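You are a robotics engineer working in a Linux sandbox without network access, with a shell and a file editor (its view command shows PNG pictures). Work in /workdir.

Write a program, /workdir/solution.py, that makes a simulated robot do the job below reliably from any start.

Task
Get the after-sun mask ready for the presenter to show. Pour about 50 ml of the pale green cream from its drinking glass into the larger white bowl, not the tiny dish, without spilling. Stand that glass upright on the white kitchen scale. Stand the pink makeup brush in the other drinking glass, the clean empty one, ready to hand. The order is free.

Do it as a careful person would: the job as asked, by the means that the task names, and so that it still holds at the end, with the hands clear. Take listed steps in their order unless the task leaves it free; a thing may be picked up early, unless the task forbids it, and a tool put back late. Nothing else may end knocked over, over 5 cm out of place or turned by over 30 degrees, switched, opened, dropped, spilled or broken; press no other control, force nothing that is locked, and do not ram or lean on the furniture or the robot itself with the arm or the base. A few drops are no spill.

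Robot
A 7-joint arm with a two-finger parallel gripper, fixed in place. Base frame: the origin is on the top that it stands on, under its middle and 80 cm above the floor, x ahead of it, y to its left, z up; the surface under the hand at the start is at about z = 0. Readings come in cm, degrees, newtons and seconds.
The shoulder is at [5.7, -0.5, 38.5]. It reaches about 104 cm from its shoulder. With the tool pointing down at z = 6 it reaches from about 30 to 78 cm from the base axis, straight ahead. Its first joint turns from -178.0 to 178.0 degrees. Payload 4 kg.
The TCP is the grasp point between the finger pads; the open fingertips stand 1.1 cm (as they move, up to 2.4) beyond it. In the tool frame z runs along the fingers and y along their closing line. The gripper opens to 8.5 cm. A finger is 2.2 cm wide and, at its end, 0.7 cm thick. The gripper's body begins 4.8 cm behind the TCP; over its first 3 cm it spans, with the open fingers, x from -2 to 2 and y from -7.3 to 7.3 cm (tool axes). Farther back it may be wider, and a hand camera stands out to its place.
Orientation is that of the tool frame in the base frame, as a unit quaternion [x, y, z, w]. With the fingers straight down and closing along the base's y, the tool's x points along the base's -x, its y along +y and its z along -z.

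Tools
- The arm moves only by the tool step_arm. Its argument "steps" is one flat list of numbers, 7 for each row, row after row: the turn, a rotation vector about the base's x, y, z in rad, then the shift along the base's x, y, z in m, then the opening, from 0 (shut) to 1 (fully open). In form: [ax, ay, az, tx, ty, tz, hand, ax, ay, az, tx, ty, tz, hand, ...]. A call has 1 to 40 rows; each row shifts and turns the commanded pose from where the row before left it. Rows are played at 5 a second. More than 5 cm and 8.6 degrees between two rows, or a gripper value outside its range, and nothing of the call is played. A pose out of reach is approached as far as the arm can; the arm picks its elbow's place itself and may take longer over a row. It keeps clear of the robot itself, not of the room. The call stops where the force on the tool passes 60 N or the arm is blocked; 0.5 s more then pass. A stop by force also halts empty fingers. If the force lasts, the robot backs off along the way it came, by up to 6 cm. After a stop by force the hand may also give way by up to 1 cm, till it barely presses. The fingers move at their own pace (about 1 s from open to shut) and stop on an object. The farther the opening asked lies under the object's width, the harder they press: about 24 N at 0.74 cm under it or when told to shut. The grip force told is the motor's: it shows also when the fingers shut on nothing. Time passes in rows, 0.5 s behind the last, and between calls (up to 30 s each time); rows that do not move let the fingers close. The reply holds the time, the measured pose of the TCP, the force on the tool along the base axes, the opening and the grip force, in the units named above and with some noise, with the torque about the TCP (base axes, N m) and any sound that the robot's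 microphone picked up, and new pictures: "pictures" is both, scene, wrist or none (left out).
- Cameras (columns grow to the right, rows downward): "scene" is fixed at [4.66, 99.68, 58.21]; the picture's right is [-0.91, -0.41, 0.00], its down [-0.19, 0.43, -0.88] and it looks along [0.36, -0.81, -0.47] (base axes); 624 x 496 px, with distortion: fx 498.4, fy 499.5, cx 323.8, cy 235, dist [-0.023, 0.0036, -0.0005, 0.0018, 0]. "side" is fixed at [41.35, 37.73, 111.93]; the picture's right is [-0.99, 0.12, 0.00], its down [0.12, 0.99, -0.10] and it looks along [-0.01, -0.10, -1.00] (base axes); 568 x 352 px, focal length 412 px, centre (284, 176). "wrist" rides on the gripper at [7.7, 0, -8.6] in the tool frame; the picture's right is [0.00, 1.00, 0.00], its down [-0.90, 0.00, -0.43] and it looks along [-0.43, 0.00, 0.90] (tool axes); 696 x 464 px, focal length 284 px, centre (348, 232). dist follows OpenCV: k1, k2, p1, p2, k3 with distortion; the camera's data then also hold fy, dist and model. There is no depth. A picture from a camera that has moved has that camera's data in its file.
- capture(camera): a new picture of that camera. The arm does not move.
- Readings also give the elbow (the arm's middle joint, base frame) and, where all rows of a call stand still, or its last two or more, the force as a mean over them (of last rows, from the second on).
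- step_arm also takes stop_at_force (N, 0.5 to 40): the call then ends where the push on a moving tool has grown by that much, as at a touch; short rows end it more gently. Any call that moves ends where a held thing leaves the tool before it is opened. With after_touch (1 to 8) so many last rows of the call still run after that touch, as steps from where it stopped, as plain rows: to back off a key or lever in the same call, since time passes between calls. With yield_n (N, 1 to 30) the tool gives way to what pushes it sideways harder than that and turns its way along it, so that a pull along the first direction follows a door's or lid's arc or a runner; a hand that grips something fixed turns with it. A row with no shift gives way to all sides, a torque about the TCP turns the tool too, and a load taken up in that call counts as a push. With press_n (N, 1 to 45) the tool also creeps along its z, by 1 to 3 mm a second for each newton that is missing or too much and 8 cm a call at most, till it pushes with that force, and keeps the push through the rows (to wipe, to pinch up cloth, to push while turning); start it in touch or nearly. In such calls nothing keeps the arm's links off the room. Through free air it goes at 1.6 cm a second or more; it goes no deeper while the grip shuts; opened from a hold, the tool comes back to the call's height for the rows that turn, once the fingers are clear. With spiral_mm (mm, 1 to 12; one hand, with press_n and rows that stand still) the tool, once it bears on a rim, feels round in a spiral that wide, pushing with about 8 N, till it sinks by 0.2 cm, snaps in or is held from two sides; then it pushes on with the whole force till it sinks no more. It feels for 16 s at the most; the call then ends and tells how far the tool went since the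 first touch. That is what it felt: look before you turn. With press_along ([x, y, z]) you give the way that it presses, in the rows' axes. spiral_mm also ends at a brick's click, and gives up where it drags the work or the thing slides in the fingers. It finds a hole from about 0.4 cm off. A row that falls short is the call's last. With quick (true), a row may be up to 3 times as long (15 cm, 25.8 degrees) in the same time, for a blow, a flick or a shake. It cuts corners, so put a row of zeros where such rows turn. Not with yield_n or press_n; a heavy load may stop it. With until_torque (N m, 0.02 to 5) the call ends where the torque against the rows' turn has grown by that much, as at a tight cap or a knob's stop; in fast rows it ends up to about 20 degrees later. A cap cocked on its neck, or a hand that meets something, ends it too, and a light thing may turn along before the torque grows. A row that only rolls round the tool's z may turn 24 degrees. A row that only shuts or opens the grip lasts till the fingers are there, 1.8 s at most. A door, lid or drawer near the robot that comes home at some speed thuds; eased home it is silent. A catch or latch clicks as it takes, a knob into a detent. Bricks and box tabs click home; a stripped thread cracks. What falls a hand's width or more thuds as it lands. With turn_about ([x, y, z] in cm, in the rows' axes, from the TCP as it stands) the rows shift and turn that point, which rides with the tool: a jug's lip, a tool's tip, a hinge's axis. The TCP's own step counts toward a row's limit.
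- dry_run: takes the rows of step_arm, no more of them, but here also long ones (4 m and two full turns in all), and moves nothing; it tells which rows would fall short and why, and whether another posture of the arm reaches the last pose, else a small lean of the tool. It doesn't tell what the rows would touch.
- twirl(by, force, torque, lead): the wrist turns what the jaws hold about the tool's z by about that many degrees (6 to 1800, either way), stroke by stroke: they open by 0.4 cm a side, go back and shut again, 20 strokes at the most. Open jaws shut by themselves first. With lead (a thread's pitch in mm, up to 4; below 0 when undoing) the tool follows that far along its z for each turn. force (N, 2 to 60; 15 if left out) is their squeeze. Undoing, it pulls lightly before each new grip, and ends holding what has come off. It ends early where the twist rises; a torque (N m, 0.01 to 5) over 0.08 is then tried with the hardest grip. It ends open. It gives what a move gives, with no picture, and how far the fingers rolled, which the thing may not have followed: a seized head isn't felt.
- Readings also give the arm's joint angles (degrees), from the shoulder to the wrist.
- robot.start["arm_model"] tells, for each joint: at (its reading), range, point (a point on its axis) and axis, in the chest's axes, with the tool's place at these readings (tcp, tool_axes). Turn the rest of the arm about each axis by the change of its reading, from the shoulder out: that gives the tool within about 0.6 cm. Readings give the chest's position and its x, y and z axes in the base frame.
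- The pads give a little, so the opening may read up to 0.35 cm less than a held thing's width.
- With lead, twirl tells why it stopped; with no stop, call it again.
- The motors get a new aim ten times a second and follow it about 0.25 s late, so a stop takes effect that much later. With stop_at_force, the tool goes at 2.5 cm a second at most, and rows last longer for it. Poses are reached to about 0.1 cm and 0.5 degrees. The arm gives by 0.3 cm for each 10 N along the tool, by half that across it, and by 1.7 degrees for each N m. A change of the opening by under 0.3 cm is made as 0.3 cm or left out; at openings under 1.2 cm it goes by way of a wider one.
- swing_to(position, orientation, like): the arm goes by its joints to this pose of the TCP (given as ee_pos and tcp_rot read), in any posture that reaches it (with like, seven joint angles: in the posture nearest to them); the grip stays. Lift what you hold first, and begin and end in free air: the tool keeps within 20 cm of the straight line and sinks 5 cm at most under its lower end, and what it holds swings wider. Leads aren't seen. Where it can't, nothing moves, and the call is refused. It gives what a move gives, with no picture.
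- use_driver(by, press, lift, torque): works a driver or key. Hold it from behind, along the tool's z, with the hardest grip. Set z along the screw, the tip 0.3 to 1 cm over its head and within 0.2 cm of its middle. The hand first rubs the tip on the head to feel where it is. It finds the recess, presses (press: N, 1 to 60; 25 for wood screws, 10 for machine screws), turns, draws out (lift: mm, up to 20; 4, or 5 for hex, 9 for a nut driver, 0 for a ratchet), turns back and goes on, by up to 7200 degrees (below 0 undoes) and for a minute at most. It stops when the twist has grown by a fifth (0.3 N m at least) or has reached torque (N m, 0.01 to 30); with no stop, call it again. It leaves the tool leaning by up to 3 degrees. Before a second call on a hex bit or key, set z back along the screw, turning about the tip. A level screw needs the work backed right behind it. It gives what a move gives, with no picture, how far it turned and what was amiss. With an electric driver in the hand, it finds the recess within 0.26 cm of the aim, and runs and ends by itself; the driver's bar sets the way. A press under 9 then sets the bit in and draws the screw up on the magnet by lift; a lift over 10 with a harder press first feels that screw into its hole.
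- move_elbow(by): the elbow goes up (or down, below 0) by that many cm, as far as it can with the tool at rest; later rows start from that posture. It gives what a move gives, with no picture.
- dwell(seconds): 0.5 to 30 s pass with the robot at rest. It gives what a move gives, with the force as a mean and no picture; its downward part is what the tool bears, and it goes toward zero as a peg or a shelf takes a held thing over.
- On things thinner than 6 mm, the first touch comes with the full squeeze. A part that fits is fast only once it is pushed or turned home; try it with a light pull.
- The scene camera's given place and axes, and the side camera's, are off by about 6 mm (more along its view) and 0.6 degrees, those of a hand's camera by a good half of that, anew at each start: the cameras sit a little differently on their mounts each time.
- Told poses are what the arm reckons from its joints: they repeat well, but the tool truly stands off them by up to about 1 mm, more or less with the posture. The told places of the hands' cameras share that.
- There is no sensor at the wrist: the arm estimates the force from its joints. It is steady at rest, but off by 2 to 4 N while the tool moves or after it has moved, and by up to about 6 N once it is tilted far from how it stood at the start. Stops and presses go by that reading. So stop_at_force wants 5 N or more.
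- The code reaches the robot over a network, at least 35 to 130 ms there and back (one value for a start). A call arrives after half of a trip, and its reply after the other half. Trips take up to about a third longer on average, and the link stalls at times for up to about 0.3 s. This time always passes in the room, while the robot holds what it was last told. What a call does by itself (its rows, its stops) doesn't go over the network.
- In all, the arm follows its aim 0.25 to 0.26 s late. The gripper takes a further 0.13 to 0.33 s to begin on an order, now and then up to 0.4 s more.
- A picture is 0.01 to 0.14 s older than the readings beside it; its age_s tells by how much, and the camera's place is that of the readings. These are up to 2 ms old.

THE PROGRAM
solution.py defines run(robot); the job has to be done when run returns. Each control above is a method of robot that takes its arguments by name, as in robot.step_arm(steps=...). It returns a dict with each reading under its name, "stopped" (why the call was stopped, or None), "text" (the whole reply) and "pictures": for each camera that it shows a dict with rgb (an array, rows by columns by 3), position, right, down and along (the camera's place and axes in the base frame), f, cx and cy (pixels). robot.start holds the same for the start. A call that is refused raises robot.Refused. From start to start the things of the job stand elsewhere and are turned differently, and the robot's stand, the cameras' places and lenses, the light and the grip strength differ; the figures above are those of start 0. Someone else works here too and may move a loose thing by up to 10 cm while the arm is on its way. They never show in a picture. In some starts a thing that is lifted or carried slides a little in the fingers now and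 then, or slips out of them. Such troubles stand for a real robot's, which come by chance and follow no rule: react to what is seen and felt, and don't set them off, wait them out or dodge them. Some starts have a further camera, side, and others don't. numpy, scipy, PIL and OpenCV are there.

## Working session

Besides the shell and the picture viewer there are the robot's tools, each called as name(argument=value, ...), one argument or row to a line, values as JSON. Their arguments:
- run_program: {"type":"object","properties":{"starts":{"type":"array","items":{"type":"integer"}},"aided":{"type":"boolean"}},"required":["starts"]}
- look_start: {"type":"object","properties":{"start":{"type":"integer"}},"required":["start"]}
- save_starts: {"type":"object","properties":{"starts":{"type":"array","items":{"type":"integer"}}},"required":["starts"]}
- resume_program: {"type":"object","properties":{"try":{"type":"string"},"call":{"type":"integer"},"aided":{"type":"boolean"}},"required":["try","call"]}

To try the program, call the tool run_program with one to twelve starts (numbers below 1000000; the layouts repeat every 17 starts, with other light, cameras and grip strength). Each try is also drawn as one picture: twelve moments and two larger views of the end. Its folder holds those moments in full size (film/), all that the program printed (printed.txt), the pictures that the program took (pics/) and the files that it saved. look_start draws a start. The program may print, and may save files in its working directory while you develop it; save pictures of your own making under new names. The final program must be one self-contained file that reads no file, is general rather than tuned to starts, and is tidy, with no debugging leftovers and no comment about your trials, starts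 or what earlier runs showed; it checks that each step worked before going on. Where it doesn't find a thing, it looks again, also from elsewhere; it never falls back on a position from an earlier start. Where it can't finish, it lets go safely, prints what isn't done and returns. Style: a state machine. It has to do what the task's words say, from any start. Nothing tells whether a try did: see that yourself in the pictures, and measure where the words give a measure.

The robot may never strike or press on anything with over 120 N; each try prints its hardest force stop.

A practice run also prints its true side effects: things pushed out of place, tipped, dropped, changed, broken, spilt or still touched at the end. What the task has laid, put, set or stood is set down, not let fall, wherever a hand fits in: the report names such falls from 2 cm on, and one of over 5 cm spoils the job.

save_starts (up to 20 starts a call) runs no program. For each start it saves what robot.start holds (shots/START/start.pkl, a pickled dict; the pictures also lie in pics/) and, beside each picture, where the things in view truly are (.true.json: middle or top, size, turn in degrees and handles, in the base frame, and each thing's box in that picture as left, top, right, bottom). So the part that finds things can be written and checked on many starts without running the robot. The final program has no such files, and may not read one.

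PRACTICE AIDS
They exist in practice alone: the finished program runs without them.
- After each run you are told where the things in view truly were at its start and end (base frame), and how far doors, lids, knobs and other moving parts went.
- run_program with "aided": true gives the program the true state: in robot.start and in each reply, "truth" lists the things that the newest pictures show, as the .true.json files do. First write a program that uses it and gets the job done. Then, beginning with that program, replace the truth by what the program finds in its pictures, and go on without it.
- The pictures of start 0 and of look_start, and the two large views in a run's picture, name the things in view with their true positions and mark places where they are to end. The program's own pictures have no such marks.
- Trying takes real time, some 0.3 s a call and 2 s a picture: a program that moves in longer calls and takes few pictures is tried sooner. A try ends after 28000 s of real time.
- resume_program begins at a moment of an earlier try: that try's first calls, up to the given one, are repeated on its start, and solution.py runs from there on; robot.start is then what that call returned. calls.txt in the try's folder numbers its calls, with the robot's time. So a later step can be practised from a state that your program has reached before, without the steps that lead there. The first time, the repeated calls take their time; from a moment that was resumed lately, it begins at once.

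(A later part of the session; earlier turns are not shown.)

run_program(
  starts=[2000,2001,2002,2003,2004,2005,2006,2007,2008,2009,2010,2011],
)

```text
start 2000: the program ran to its end; ended at 270 s after 117 calls; force stops 0; side effects: none; picture: runs/018_start2000/film.png
truly, at the start (base frame, cm): glass of mask cream middle [31.0, 38.6, 4.6], turned 97.0 degrees; mixing bowl middle [25.7, 17.6, 3.4], turned 158.0 degrees; kitchen scale pan top [53.2, 55.7, 1.8], turned -135.0 degrees; makeup brush middle [40.3, 48.2, 1.6], turned -61.0 degrees; tumbler middle [55.9, 27.9, 4.6], turned 152.0 degrees
truly, at the end (base frame, cm): glass of mask cream middle [53.6, 55.8, 6.4], turned 28.0 degrees; mixing bowl middle [25.7, 17.6, 3.4], turned 158.0 degrees; kitchen scale pan top [53.2, 55.7, 1.8], turned -135.0 degrees; makeup brush middle [57.1, 29.2, 8.6], turned 50.0 degrees; tumbler middle [55.9, 27.9, 4.6], turned 152.0 degrees; kitchen scale tare button middle [42.0, 59.1, 1.9], slid to -0.0 (shut 0.0, open 0.2); after sun lotion pump bottle pump middle [70.7, 59.4, 19.8], slid to -0.0 (shut 0.0, open 1.3); kitchen scale middle [52.0, 56.9, 0.9], turned -135.0 degrees; after sun lotion pump bottle middle [70.0, 58.7, 8.9], turned -135.0 degrees; pink rugby ball middle [68.0, 20.2, 5.2], turned -132.0 degrees
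truly, parts that move: after sun lotion pump bottle pump slides from 0 (shut) to 13 (open) mm: -0 at the start, -0 to -0 on the way, -0 at the end; kitchen scale tare button slides from 0 (shut) to 2 (open) mm: -0 at the start, -0 to -0 on the way, -0 at the end; touchpad slides from 0 (shut) to 1 (open) mm: -0 at the start, -0 to -0 on the way, -0 at the end; ctrl key slides from 0 (shut) to 1 (open) mm: -0 at the start, -0 to -0 on the way, -0 at the end; fn key slides from 0 (shut) to 1 (open) mm: -0 at the start, -0 to -0 on the way, -0 at the end; space key slides from 0 (shut) to 1 (open) mm: -0 at the start, -0 to -0 on the way, -0 at the end; alt key slides from 0 (shut) to 1 (open) mm: -0 at the start, -0 to -0 on the way, -0 at the end; menu key slides from 0 (shut) to 1 (open) mm: -0 at the start, -0 to -0 on the way, -0 at the end
The glass slid in the fingers and is taken anew.
The scale read [363, 307] g, so 56 ml are poured.

start 2001: the program ran to its end; ended at 254 s after 102 calls; force stops 0; side effects: none; picture: runs/018_start2001/film.png
truly, at the start (base frame, cm): glass of mask cream middle [35.6, 15.1, 4.6], turned 131.0 degrees; mixing bowl middle [23.7, 27.5, 3.4], turned -139.0 degrees; kitchen scale pan top [53.2, 48.6, 1.8], turned -135.0 degrees; makeup brush middle [49.5, 33.1, 1.6], turned -39.0 degrees; tumbler middle [68.1, 32.5, 4.6], turned -87.0 degrees; kitchen scale tare button middle [42.0, 52.1, 1.9], slid to -0.0 (shut 0.0, open 0.2)
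truly, at the end (base frame, cm): glass of mask cream middle [53.5, 48.7, 6.4], turned 128.0 degrees; mixing bowl middle [23.7, 27.5, 3.4], turned -139.0 degrees; kitchen scale pan top [53.2, 48.6, 1.8], turned -135.0 degrees; makeup brush middle [69.3, 33.7, 8.7], turned 47.0 degrees; tumbler middle [68.1, 32.5, 4.6], turned -87.0 degrees; after sun lotion pump bottle pump middle [70.7, 52.3, 19.8], slid to -0.0 (shut 0.0, open 1.3); kitchen scale tare button middle [42.0, 52.1, 1.9], slid to -0.0 (shut 0.0, open 0.2); kitchen scale middle [52.0, 49.9, 0.9], turned -135.0 degrees; after sun lotion pump bottle middle [70.0, 51.6, 8.9], turned -135.0 degrees; pink rugby ball middle [68.0, 13.1, 5.2], turned -132.0 degrees
truly, parts that move: kitchen scale tare button slides from 0 (shut) to 2 (open) mm: -0 at the start, -0 to -0 on the way, -0 at the end; after sun lotion pump bottle pump slides from 0 (shut) to 13 (open) mm: -0 at the start, -0 to -0 on the way, -0 at the end; touchpad slides from 0 (shut) to 1 (open) mm: -0 at the start, -0 to -0 on the way, -0 at the end; ctrl key slides from 0 (shut) to 1 (open) mm: -0 at the start, -0 to -0 on the way, -0 at the end; fn key slides from 0 (shut) to 1 (open) mm: -0 at the start, -0 to -0 on the way, -0 at the end; alt key slides from 0 (shut) to 1 (open) mm: -0 at the start, -0 to -0 on the way, -0 at the end; shift key slides from 0 (shut) to 1 (open) mm: -0 at the start, -0 to -0 on the way, -0 at the end; letter z key slides from 0 (shut) to 1 (open) mm: -0 at the start, -0 to -0 on the way, -0 at the end
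The scale read [356, 305] g, so 51 ml are poured.

start 2002: the program ran to its end; ended at 261 s after 102 calls; force stops 0; side effects: none; picture: runs/018_start2002/film.png
truly, at the start (base frame, cm): glass of mask cream middle [39.2, 13.8, 4.6], turned -138.0 degrees; mixing bowl middle [30.0, 25.8, 3.4], turned -47.0 degrees; kitchen scale pan top [56.8, 52.1, 1.8], turned -135.0 degrees; makeup brush middle [44.5, 39.5, 1.6], turned 136.0 degrees; tumbler middle [75.2, 40.2, 4.6], turned 42.0 degrees
truly, at the end (base frame, cm): glass of mask cream middle [56.7, 52.4, 6.4], turned -156.0 degrees; mixing bowl middle [30.0, 25.8, 3.4], turned -47.0 degrees; kitchen scale pan top [56.8, 52.1, 1.8], turned -135.0 degrees; makeup brush middle [76.3, 41.6, 8.7], turned 51.0 degrees; tumbler middle [75.2, 40.2, 4.6], turned 42.0 degrees; kitchen scale tare button middle [45.5, 55.6, 1.9], slid to -0.0 (shut 0.0, open 0.2); kitchen scale middle [55.5, 53.4, 0.9], turned -135.0 degrees; after sun lotion pump bottle pump middle [74.2, 55.9, 19.8], slid to -0.0 (shut 0.0, open 1.3); after sun lotion pump bottle middle [73.5, 55.2, 8.9], turned -135.0 degrees; pink rugby ball middle [71.5, 16.7, 5.2], turned -132.0 degrees
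truly, parts that move: kitchen scale tare button slides from 0 (shut) to 2 (open) mm: -0 at the start, -0 to -0 on the way, -0 at the end; after sun lotion pump bottle pump slides from 0 (shut) to 13 (open) mm: -0 at the start, -0 to -0 on the way, -0 at the end; body mask box lid turns from 0 (shut) to 170 (open) degrees: -0 at the start, -0 to -0 on the way, -0 at the end; touchpad slides from 0 (shut) to 1 (open) mm: -0 at the start, -0 to -0 on the way, -0 at the end; ctrl key slides from 0 (shut) to 1 (open) mm: -0 at the start, -0 to -0 on the way, -0 at the end; fn key slides from 0 (shut) to 1 (open) mm: -0 at the start, -0 to -0 on the way, -0 at the end; shift key slides from 0 (shut) to 1 (open) mm: -0 at the start, -0 to -0 on the way, -0 at the end; alt key slides from 0 (shut) to 1 (open) mm: -0 at the start, -0 to -0 on the way, -0 at the end
The scale read [347, 297] g, so 50 ml are poured.

start 2003: the program ran to its end; ended at 242 s after 103 calls; force stops 0; side effects: none; picture: runs/018_start2003/film.png
truly, at the start (base frame, cm): glass of mask cream middle [30.0, 17.1, 4.6], turned -139.0 degrees; mixing bowl middle [33.9, 33.9, 3.4], turned -135.0 degrees; kitchen scale pan top [56.8, 52.1, 1.8], turned -135.0 degrees; makeup brush middle [52.8, 33.0, 1.6], turned 126.0 degrees; tumbler middle [67.5, 39.3, 4.6], turned -86.0 degrees; pink rugby ball middle [71.5, 16.7, 5.2], turned -132.0 degrees
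truly, at the end (base frame, cm): glass of mask cream middle [57.1, 52.6, 6.4], turned 180.0 degrees; mixing bowl middle [33.9, 33.9, 3.4], turned -135.0 degrees; kitchen scale pan top [56.8, 52.1, 1.8], turned -135.0 degrees; makeup brush middle [68.7, 41.0, 9.1], turned 54.0 degrees; tumbler middle [67.5, 39.3, 4.6], turned -86.0 degrees; kitchen scale tare button middle [45.5, 55.6, 1.9], slid to -0.0 (shut 0.0, open 0.2); kitchen scale middle [55.5, 53.4, 0.9], turned -135.0 degrees; after sun lotion pump bottle pump middle [74.2, 55.9, 19.8], slid to -0.0 (shut 0.0, open 1.3); after sun lotion pump bottle middle [73.5, 55.2, 8.9], turned -135.0 degrees; pink rugby ball middle [71.5, 16.7, 5.2], turned -132.0 degrees
truly, parts that move: kitchen scale tare button slides from 0 (shut) to 2 (open) mm: -0 at the start, -0 to -0 on the way, -0 at the end; after sun lotion pump bottle pump slides from 0 (shut) to 13 (open) mm: -0 at the start, -0 to -0 on the way, -0 at the end; touchpad slides from 0 (shut) to 1 (open) mm: -0 at the start, -0 to -0 on the way, -0 at the end; ctrl key slides from 0 (shut) to 1 (open) mm: -0 at the start, -0 to -0 on the way, -0 at the end; fn key slides from 0 (shut) to 1 (open) mm: -0 at the start, -0 to -0 on the way, -0 at the end; alt key slides from 0 (shut) to 1 (open) mm: -0 at the start, -0 to -0 on the way, -0 at the end; shift key slides from 0 (shut) to 1 (open) mm: -0 at the start, -0 to -0 on the way, -0 at the end
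The scale read [362, 313] g, so 49 ml are poured.

start 2004: the program ran to its end; ended at 273 s after 111 calls; force stops 0; side effects: none; picture: runs/018_start2004/film.png
truly, at the start (base frame, cm): glass of mask cream middle [40.5, 18.6, 4.6], turned 103.0 degrees; mixing bowl middle [37.2, 39.3, 3.4], turned 33.0 degrees; kitchen scale pan top [60.3, 55.7, 1.8], turned -135.0 degrees; makeup brush middle [58.5, 33.7, 1.6], turned 132.0 degrees; tumbler middle [75.8, 42.3, 4.6], turned 117.0 degrees; kitchen scale tare button middle [49.1, 59.1, 1.9], slid to -0.0 (shut 0.0, open 0.2)
truly, at the end (base frame, cm): glass of mask cream middle [60.1, 55.9, 6.4], turned 85.0 degrees; mixing bowl middle [37.2, 39.3, 3.4], turned 33.0 degrees; kitchen scale pan top [60.3, 55.7, 1.8], turned -135.0 degrees; makeup brush middle [76.8, 43.7, 8.7], turned 49.0 degrees; tumbler middle [75.8, 42.3, 4.6], turned 117.0 degrees; kitchen scale tare button middle [49.1, 59.1, 1.9], slid to -0.0 (shut 0.0, open 0.2); kitchen scale middle [59.0, 56.9, 0.9], turned -135.0 degrees; after sun lotion pump bottle pump middle [77.8, 59.4, 19.8], slid to -0.0 (shut 0.0, open 1.3); after sun lotion pump bottle middle [77.1, 58.7, 8.9], turned -135.0 degrees; pink rugby ball middle [75.1, 20.2, 5.2], turned -132.0 degrees
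truly, parts that move: kitchen scale tare button slides from 0 (shut) to 2 (open) mm: -0 at the start, -0 to -0 on the way, -0 at the end; after sun lotion pump bottle pump slides from 0 (shut) to 13 (open) mm: -0 at the start, -0 to -0 on the way, -0 at the end; touchpad slides from 0 (shut) to 1 (open) mm: -0 at the start, -0 to -0 on the way, -0 at the end; ctrl key slides from 0 (shut) to 1 (open) mm: -0 at the start, -0 to -0 on the way, -0 at the end; fn key slides from 0 (shut) to 1 (open) mm: -0 at the start, -0 to -0 on the way, -0 at the end; alt key slides from 0 (shut) to 1 (open) mm: -0 at the start, -0 to -0 on the way, -0 at the end; space key slides from 0 (shut) to 1 (open) mm: -0 at the start, -0 to -0 on the way, -0 at the end; shift key slides from 0 (shut) to 1 (open) mm: -0 at the start, -0 to -0 on the way, -0 at the end
STAND_BRUSH: the clean glass doesn't show under the brush
The scale read [342, 293] g, so 49 ml are poured.

start 2005: the program ran to its end; ended at 316 s after 118 calls; force stops 0; side effects: none; picture: runs/018_start2005/film.png
truly, at the start (base frame, cm): glass of mask cream middle [31.7, 12.2, 4.6], turned -143.0 degrees; mixing bowl middle [39.7, 40.8, 3.4], turned -146.0 degrees; kitchen scale pan top [56.8, 52.1, 1.8], turned -135.0 degrees; makeup brush middle [55.8, 26.0, 1.6], turned 161.0 degrees; tumbler middle [63.1, 36.9, 4.6], turned -132.0 degrees
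truly, at the end (base frame, cm): glass of mask cream middle [57.0, 51.5, 6.4], turned 102.0 degrees; mixing bowl middle [39.7, 40.8, 3.4], turned -146.0 degrees; kitchen scale pan top [56.8, 52.1, 1.8], turned -135.0 degrees; makeup brush middle [64.0, 38.4, 8.7], turned 54.0 degrees; tumbler middle [63.1, 36.9, 4.6], turned -132.0 degrees; kitchen scale tare button middle [45.5, 55.6, 1.9], slid to -0.0 (shut 0.0, open 0.2); kitchen scale middle [55.5, 53.4, 0.9], turned -135.0 degrees; after sun lotion pump bottle pump middle [74.2, 55.9, 19.8], slid to -0.0 (shut 0.0, open 1.3); after sun lotion pump bottle middle [73.5, 55.2, 8.9], turned -135.0 degrees; pink rugby ball middle [71.5, 16.7, 5.2], turned -132.0 degrees
truly, parts that move: kitchen scale tare button slides from 0 (shut) to 2 (open) mm: -0 at the start, -0 to -0 on the way, -0 at the end; after sun lotion pump bottle pump slides from 0 (shut) to 13 (open) mm: -0 at the start, -0 to -0 on the way, -0 at the end; touchpad slides from 0 (shut) to 1 (open) mm: -0 at the start, -0 to -0 on the way, -0 at the end; space key slides from 0 (shut) to 1 (open) mm: -0 at the start, -0 to -0 on the way, -0 at the end; menu key slides from 0 (shut) to 1 (open) mm: -0 at the start, -0 to -0 on the way, -0 at the end; ctrl key slides from 0 (shut) to 1 (open) mm: -0 at the start, -0 to -0 on the way, -0 at the end; fn key slides from 0 (shut) to 1 (open) mm: -0 at the start, -0 to -0 on the way, -0 at the end; alt key slides from 0 (shut) to 1 (open) mm: -0 at the start, -0 to -0 on the way, -0 at the end
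TAKE_BRUSH: the brush isn't where it was
The scale read [358, 311] g, so 47 ml are poured.

start 2006: the program ran to its end; ended at 250 s after 101 calls; force stops 0; side effects: none; picture: runs/018_start2006/film.png
truly, at the start (base frame, cm): glass of mask cream middle [40.0, 35.4, 4.6], turned 102.0 degrees; mixing bowl middle [20.4, 25.4, 3.4], turned -145.0 degrees; kitchen scale pan top [56.8, 52.1, 1.8], turned -135.0 degrees; makeup brush middle [49.4, 41.4, 1.6], turned -45.0 degrees; tumbler middle [76.6, 39.5, 4.6], turned 104.0 degrees; pink rugby ball middle [71.5, 16.7, 5.2], turned -132.0 degrees
truly, at the end (base frame, cm): glass of mask cream middle [56.6, 51.9, 6.4], turned 55.0 degrees; mixing bowl middle [20.4, 25.4, 3.4], turned -145.0 degrees; kitchen scale pan top [56.8, 52.1, 1.8], turned -135.0 degrees; makeup brush middle [77.7, 40.8, 8.7], turned 48.0 degrees; tumbler middle [76.6, 39.5, 4.6], turned 104.0 degrees; kitchen scale tare button middle [45.5, 55.6, 1.9], slid to -0.0 (shut 0.0, open 0.2); kitchen scale middle [55.5, 53.4, 0.9], turned -135.0 degrees; after sun lotion pump bottle pump middle [74.2, 55.9, 19.8], slid to -0.0 (shut 0.0, open 1.3); after sun lotion pump bottle middle [73.5, 55.2, 8.9], turned -135.0 degrees; pink rugby ball middle [71.5, 16.7, 5.2], turned -132.0 degrees
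truly, parts that move: kitchen scale tare button slides from 0 (shut) to 2 (open) mm: -0 at the start, -0 to -0 on the way, -0 at the end; after sun lotion pump bottle pump slides from 0 (shut) to 13 (open) mm: -0 at the start, -0 to -0 on the way, -0 at the end; touchpad slides from 0 (shut) to 1 (open) mm: -0 at the start, -0 to -0 on the way, -0 at the end; ctrl key slides from 0 (shut) to 1 (open) mm: -0 at the start, -0 to -0 on the way, -0 at the end; fn key slides from 0 (shut) to 1 (open) mm: -0 at the start, -0 to -0 on the way, -0 at the end; shift key slides from 0 (shut) to 1 (open) mm: -0 at the start, -0 to -0 on the way, -0 at the end; alt key slides from 0 (shut) to 1 (open) mm: -0 at the start, -0 to -0 on the way, -0 at the end; letter z key slides from 0 (shut) to 1 (open) mm: -0 at the start, -0 to -0 on the way, -0 at the end
The scale read [362, 312] g, so 50 ml are poured.

start 2007: the program ran to its end; ended at 270 s after 110 calls; force stops 0; side effects: none; picture: runs/018_start2007/film.png
truly, at the start (base frame, cm): glass of mask cream middle [32.6, 11.8, 4.6], turned -31.0 degrees; mixing bowl middle [20.4, 24.5, 3.4], turned -46.0 degrees; kitchen scale pan top [53.2, 48.6, 1.8], turned -135.0 degrees; makeup brush middle [40.9, 38.0, 1.6], turned 141.0 degrees; tumbler middle [51.5, 27.4, 4.6], turned 61.0 degrees; pink rugby ball middle [68.0, 13.1, 5.2], turned -132.0 degrees
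truly, at the end (base frame, cm): glass of mask cream middle [52.8, 48.6, 6.4], turned -74.0 degrees; mixing bowl middle [20.4, 24.5, 3.4], turned -46.0 degrees; kitchen scale pan top [53.2, 48.6, 1.8], turned -135.0 degrees; makeup brush middle [52.4, 29.7, 8.1], turned 66.0 degrees; tumbler middle [51.5, 27.4, 4.6], turned 61.0 degrees; after sun lotion pump bottle pump middle [70.7, 52.3, 19.8], slid to -0.0 (shut 0.0, open 1.3); kitchen scale tare button middle [42.0, 52.1, 1.9], slid to -0.0 (shut 0.0, open 0.2); kitchen scale middle [52.0, 49.9, 0.9], turned -135.0 degrees; after sun lotion pump bottle middle [70.0, 51.6, 8.9], turned -135.0 degrees; pink rugby ball middle [68.0, 13.1, 5.2], turned -132.0 degrees
truly, parts that move: after sun lotion pump bottle pump slides from 0 (shut) to 13 (open) mm: -0 at the start, -0 to -0 on the way, -0 at the end; kitchen scale tare button slides from 0 (shut) to 2 (open) mm: -0 at the start, -0 to -0 on the way, -0 at the end; touchpad slides from 0 (shut) to 1 (open) mm: -0 at the start, -0 to -0 on the way, -0 at the end; fn key slides from 0 (shut) to 1 (open) mm: -0 at the start, -0 to -0 on the way, -0 at the end; alt key slides from 0 (shut) to 1 (open) mm: -0 at the start, -0 to -0 on the way, -0 at the end; ctrl key slides from 0 (shut) to 1 (open) mm: -0 at the start, -0 to -0 on the way, -0 at the end; space key slides from 0 (shut) to 1 (open) mm: -0 at the start, -0 to -0 on the way, -0 at the end
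TAKE_BRUSH: the brush isn't where it was
The scale read [355, 307] g, so 48 ml are poured.

start 2008: the program ran to its end; ended at 248 s after 104 calls; force stops 0; side effects: none; picture: runs/018_start2008/film.png
truly, at the start (base frame, cm): glass of mask cream middle [43.6, 20.9, 4.6], turned -61.0 degrees; mixing bowl middle [34.9, 38.8, 3.4], turned 131.0 degrees; kitchen scale pan top [60.3, 55.7, 1.8], turned -135.0 degrees; makeup brush middle [52.0, 45.5, 1.6], turned -52.0 degrees; tumbler middle [64.0, 34.4, 4.6], turned 88.0 degrees; pink rugby ball middle [75.1, 20.2, 5.2], turned -132.0 degrees
truly, at the end (base frame, cm): glass of mask cream middle [60.0, 55.5, 6.4], turned -114.0 degrees; mixing bowl middle [34.9, 38.8, 3.4], turned 131.0 degrees; kitchen scale pan top [60.3, 55.7, 1.8], turned -135.0 degrees; makeup brush middle [65.6, 35.1, 8.7], turned 21.0 degrees; tumbler middle [64.0, 34.4, 4.6], turned 88.0 degrees; kitchen scale tare button middle [49.1, 59.1, 1.9], slid to -0.0 (shut 0.0, open 0.2); kitchen scale middle [59.0, 56.9, 0.9], turned -135.0 degrees; after sun lotion pump bottle pump middle [77.8, 59.4, 19.8], slid to -0.0 (shut 0.0, open 1.3); after sun lotion pump bottle middle [77.1, 58.7, 8.9], turned -135.0 degrees; pink rugby ball middle [75.1, 20.2, 5.2], turned -132.0 degrees
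truly, parts that move: kitchen scale tare button slides from 0 (shut) to 2 (open) mm: -0 at the start, -0 to -0 on the way, -0 at the end; after sun lotion pump bottle pump slides from 0 (shut) to 13 (open) mm: -0 at the start, -0 to -0 on the way, -0 at the end; touchpad slides from 0 (shut) to 1 (open) mm: -0 at the start, -0 to -0 on the way, -0 at the end; fn key slides from 0 (shut) to 1 (open) mm: -0 at the start, -0 to -0 on the way, -0 at the end; alt key slides from 0 (shut) to 1 (open) mm: -0 at the start, -0 to -0 on the way, -0 at the end; ctrl key slides from 0 (shut) to 1 (open) mm: -0 at the start, -0 to -0 on the way, -0 at the end; space key slides from 0 (shut) to 1 (open) mm: -0 at the start, -0 to -0 on the way, -0 at the end
The scale read [343, 293] g, so 50 ml are poured.

start 2009: the program ran to its end; ended at 298 s after 117 calls; force stops 0; side effects: none; picture: runs/018_start2009/film.png
truly, at the start (base frame, cm): glass of mask cream middle [34.6, 13.2, 4.6], turned -4.0 degrees; mixing bowl middle [40.9, 43.0, 3.4], turned -116.0 degrees; kitchen scale pan top [63.8, 59.2, 1.8], turned -135.0 degrees; makeup brush middle [63.8, 32.8, 1.6], turned 142.0 degrees; tumbler middle [77.0, 46.6, 4.6], turned 148.0 degrees
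truly, at the end (base frame, cm): glass of mask cream middle [63.3, 58.7, 6.4], turned -18.0 degrees; mixing bowl middle [40.9, 43.0, 3.4], turned -116.0 degrees; kitchen scale pan top [63.8, 59.2, 1.8], turned -135.0 degrees; makeup brush middle [78.1, 48.0, 8.7], turned 54.0 degrees; tumbler middle [77.0, 46.6, 4.6], turned 148.0 degrees; kitchen scale tare button middle [52.6, 62.7, 1.9], slid to -0.0 (shut 0.0, open 0.2); kitchen scale middle [62.6, 60.5, 0.9], turned -135.0 degrees; after sun lotion pump bottle pump middle [81.3, 62.9, 19.8], slid to -0.0 (shut 0.0, open 1.3); after sun lotion pump bottle middle [80.6, 62.2, 8.9], turned -135.0 degrees; pink rugby ball middle [78.6, 23.7, 5.2], turned -132.0 degrees
truly, parts that move: kitchen scale tare button slides from 0 (shut) to 2 (open) mm: -0 at the start, -0 to -0 on the way, -0 at the end; after sun lotion pump bottle pump slides from 0 (shut) to 13 (open) mm: -0 at the start, -0 to -0 on the way, -0 at the end; body mask box lid turns from 0 (shut) to 170 (open) degrees: -0 at the start, -0 to -0 on the way, -0 at the end; ctrl key slides from 0 (shut) to 1 (open) mm: -0 at the start, -0 to -0 on the way, -0 at the end; touchpad slides from 0 (shut) to 1 (open) mm: -0 at the start, -0 to -0 on the way, -0 at the end; fn key slides from 0 (shut) to 1 (open) mm: -0 at the start, -0 to -0 on the way, -0 at the end; space key slides from 0 (shut) to 1 (open) mm: -0 at the start, -0 to -0 on the way, -0 at the end; alt key slides from 0 (shut) to 1 (open) mm: -0 at the start, -0 to -0 on the way, -0 at the end
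The glass slid in the fingers and is taken anew.
The scale read [348, 301] g, so 47 ml are poured.

start 2010: the program ran to its end; ended at 290 s after 125 calls; force stops 0; side effects: none; picture: runs/018_start2010/film.png
truly, at the start (base frame, cm): glass of mask cream middle [40.8, 16.3, 4.6], turned -145.0 degrees; mixing bowl middle [24.1, 25.0, 3.4], turned 70.0 degrees; kitchen scale pan top [60.3, 55.7, 1.8], turned -135.0 degrees; makeup brush middle [44.4, 44.6, 1.6], turned 96.0 degrees; tumbler middle [64.8, 36.7, 4.6], turned 16.0 degrees
truly, at the end (base frame, cm): glass of mask cream middle [60.8, 56.1, 6.4], turned 173.0 degrees; mixing bowl middle [24.1, 25.0, 3.4], turned 70.0 degrees; kitchen scale pan top [60.3, 55.7, 1.8], turned -135.0 degrees; makeup brush middle [65.9, 39.1, 8.8], turned 46.0 degrees; tumbler middle [64.8, 36.7, 4.6], turned 16.0 degrees; kitchen scale tare button middle [49.1, 59.1, 1.9], slid to -0.0 (shut 0.0, open 0.2); kitchen scale middle [59.0, 56.9, 0.9], turned -135.0 degrees; after sun lotion pump bottle pump middle [77.8, 59.4, 19.8], slid to -0.0 (shut 0.0, open 1.3); after sun lotion pump bottle middle [77.1, 58.7, 8.9], turned -135.0 degrees; pink rugby ball middle [75.1, 20.2, 5.2], turned -132.0 degrees
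truly, parts that move: kitchen scale tare button slides from 0 (shut) to 2 (open) mm: -0 at the start, -0 to -0 on the way, -0 at the end; after sun lotion pump bottle pump slides from 0 (shut) to 13 (open) mm: -0 at the start, -0 to -0 on the way, -0 at the end; touchpad slides from 0 (shut) to 1 (open) mm: -0 at the start, -0 to -0 on the way, -0 at the end; ctrl key slides from 0 (shut) to 1 (open) mm: -0 at the start, -0 to -0 on the way, -0 at the end; fn key slides from 0 (shut) to 1 (open) mm: -0 at the start, -0 to -0 on the way, -0 at the end; alt key slides from 0 (shut) to 1 (open) mm: -0 at the start, -0 to -0 on the way, -0 at the end; shift key slides from 0 (shut) to 1 (open) mm: -0 at the start, -0 to -0 on the way, -0 at the end; space key slides from 0 (shut) to 1 (open) mm: -0 at the start, -0 to -0 on the way, -0 at the end
TAKE_BRUSH: the brush isn't where it was
STAND_BRUSH: the clean glass doesn't show under the brush
The scale read [354, 303] g, so 51 ml are poured.

start 2011: the program ran to its end; ended at 290 s after 128 calls; force stops 0; side effects: none; picture: runs/018_start2011/film.png
truly, at the start (base frame, cm): glass of mask cream middle [39.5, 23.1, 4.6], turned -32.0 degrees; mixing bowl middle [29.1, 35.4, 3.4], turned 25.0 degrees; kitchen scale pan top [56.8, 59.2, 1.8], turned -135.0 degrees; makeup brush middle [48.9, 42.9, 1.6], turned 116.0 degrees; tumbler middle [66.6, 36.6, 4.6], turned -129.0 degrees; blue badminton racket middle [45.6, -5.4, 1.5], turned 65.0 degrees
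truly, at the end (base frame, cm): glass of mask cream middle [56.6, 59.1, 6.4], turned -75.0 degrees; mixing bowl middle [29.1, 35.4, 3.4], turned 25.0 degrees; kitchen scale pan top [56.8, 59.2, 1.8], turned -135.0 degrees; makeup brush middle [68.3, 36.7, 8.6], turned -1.0 degrees; tumbler middle [66.6, 36.6, 4.6], turned -129.0 degrees; kitchen scale tare button middle [45.5, 62.7, 1.9], slid to -0.0 (shut 0.0, open 0.2); kitchen scale middle [55.5, 60.5, 0.9], turned -135.0 degrees; after sun lotion pump bottle pump middle [74.2, 62.9, 19.8], slid to -0.0 (shut 0.0, open 1.3); after sun lotion pump bottle middle [73.5, 62.2, 8.9], turned -135.0 degrees; pink rugby ball middle [71.5, 23.7, 5.2], turned -132.0 degrees
truly, parts that move: kitchen scale tare button slides from 0 (shut) to 2 (open) mm: -0 at the start, -0 to -0 on the way, -0 at the end; after sun lotion pump bottle pump slides from 0 (shut) to 13 (open) mm: -0 at the start, -0 to -0 on the way, -0 at the end; touchpad slides from 0 (shut) to 1 (open) mm: -0 at the start, -0 to -0 on the way, -0 at the end; ctrl key slides from 0 (shut) to 1 (open) mm: -0 at the start, -0 to -0 on the way, -0 at the end; fn key slides from 0 (shut) to 1 (open) mm: -0 at the start, -0 to -0 on the way, -0 at the end; alt key slides from 0 (shut) to 1 (open) mm: -0 at the start, -0 to -0 on the way, -0 at the end; letter z key slides from 0 (shut) to 1 (open) mm: -0 at the start, -0 to -0 on the way, -0 at the end; shift key slides from 0 (shut) to 1 (open) mm: -0 at the start, -0 to -0 on the way, -0 at the end
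The glass slid in the fingers and is taken anew.
STAND_BRUSH: the clean glass doesn't show under the brush
The scale read [356, 307] g, so 49 ml are poured.
```

```bash
cd /workdir
cat > /tmp/t28.py <<'E'
from PIL import Image, ImageDraw
import glob,sys
rs=sorted(glob.glob(f'/workdir/runs/{sys.argv[1]}_start*'))
W=Image.new('RGB',(4*480,((len(rs)+3)//4)*330))
for i,r in enumerate(rs):
    im=Image.open(r+'/film.png').convert('RGB').crop((660,600,1260,1000)).resize((480,320),Image.LANCZOS)
    im=Image.open(sorted(glob.glob(r+'/pics/*_wrist.png'))[-1]).convert('RGB').crop((120,0,696,384)).resize((480,320),Image.LANCZOS)
    ImageDraw.Draw(im).text((4,4),r[-4:],fill='yellow'); W.paste(im,(i%4*480,i//4*330))
W.save('/tmp/a.png')
W=Image.new('RGB',(4*400,((len(rs)+3)//4)*318))
for i,r in enumerate(rs):
    im=Image.open(r+'/film.png').convert('RGB').crop((68,600,572,1000)).resize((400,318),Image.LANCZOS)
    ImageDraw.Draw(im).text((4,4),r[-4:],fill='yellow'); W.paste(im,(i%4*400,i//4*318))
W.save('/tmp/b.png')
E
python3 /tmp/t28.py 018
```

```text
(no output)
```

View /tmp/a.png

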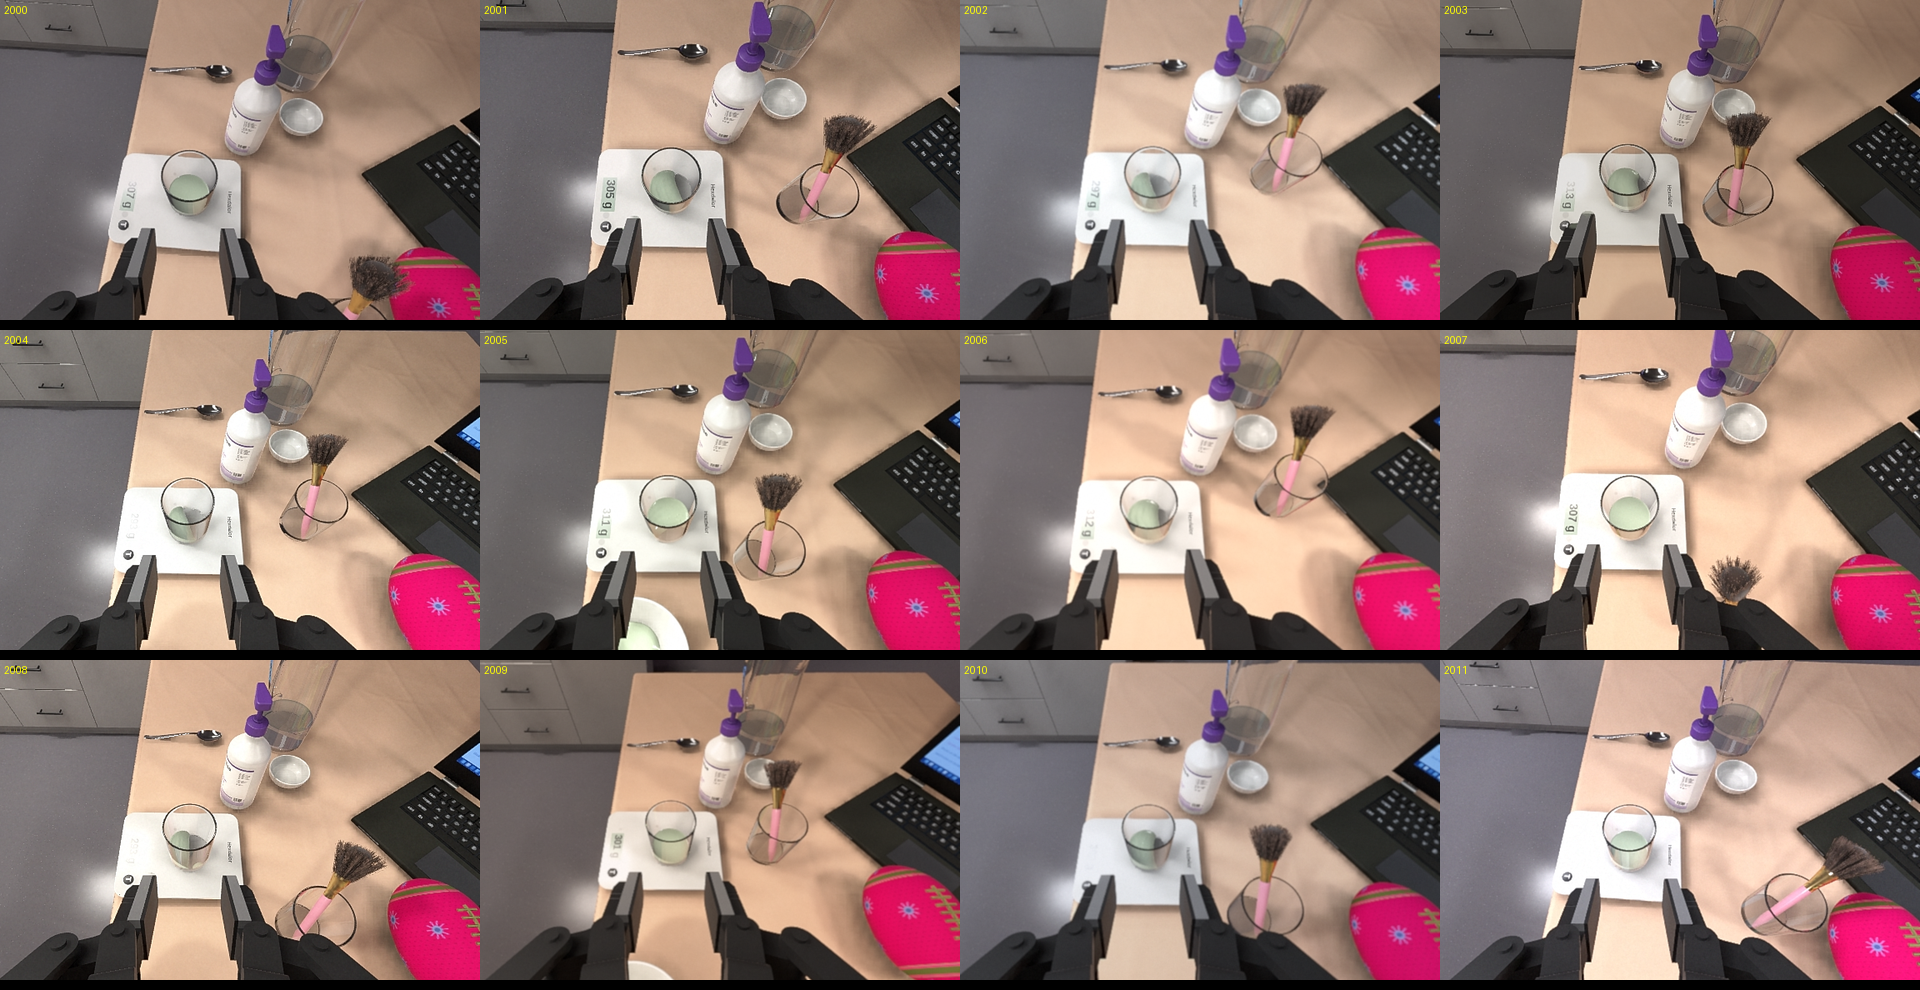

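View /tmp/b.png

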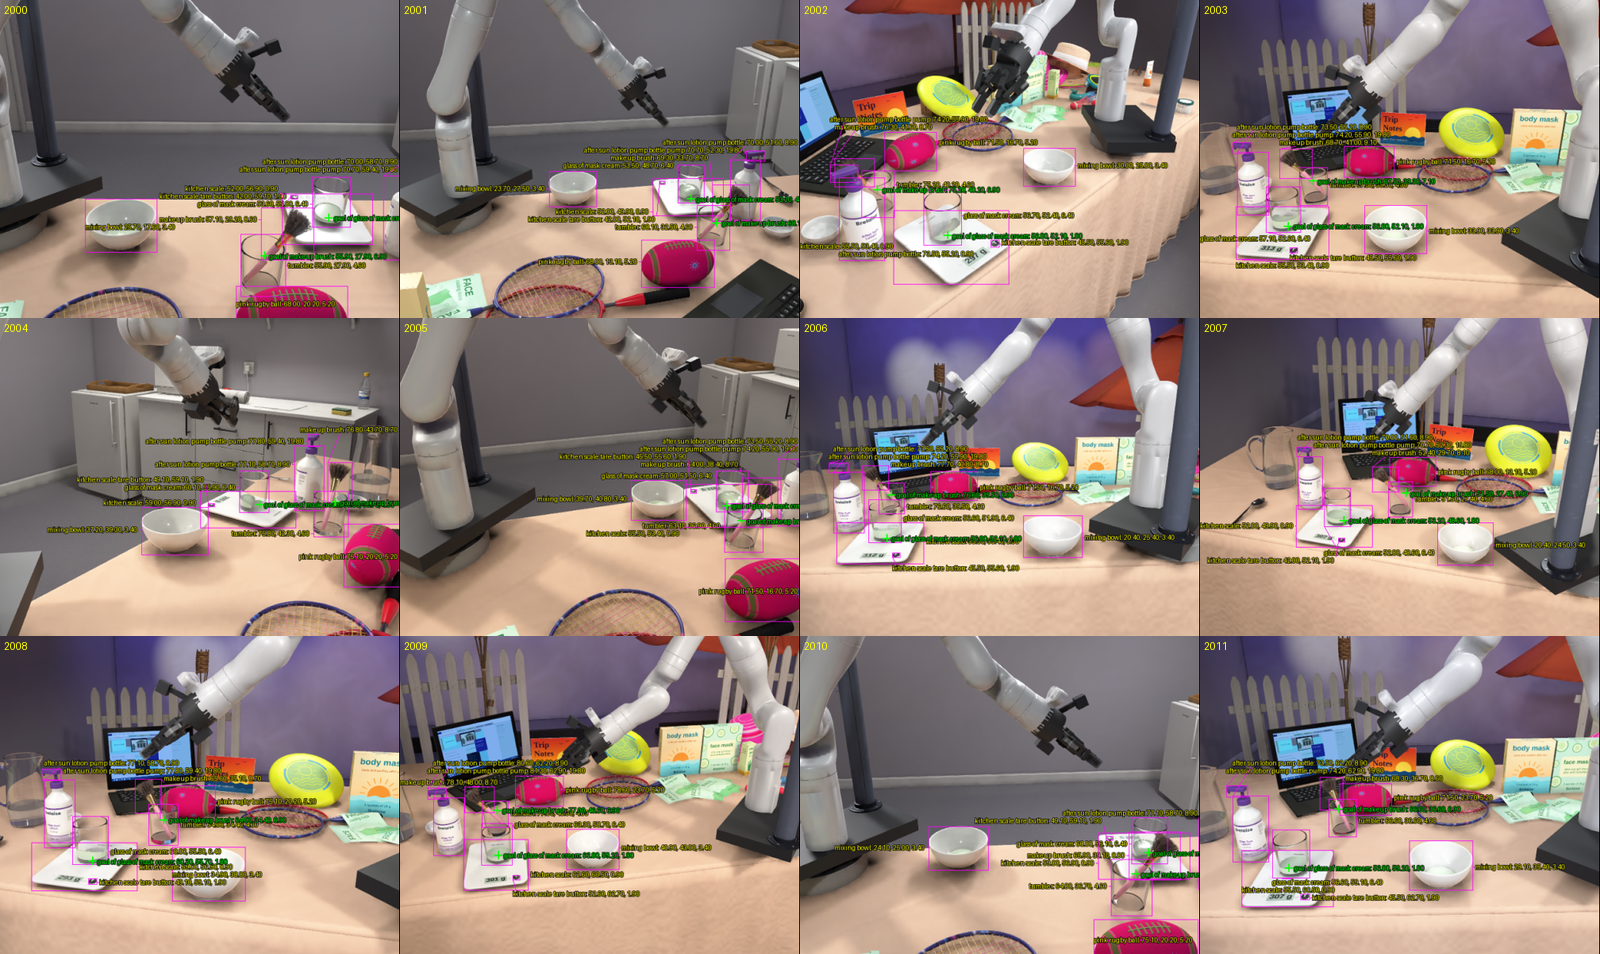

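```bash
cd /workdir
md5sum solution.py
```

```text
df1ac0511aaf87076d8676d8dcd8379f  solution.py
```

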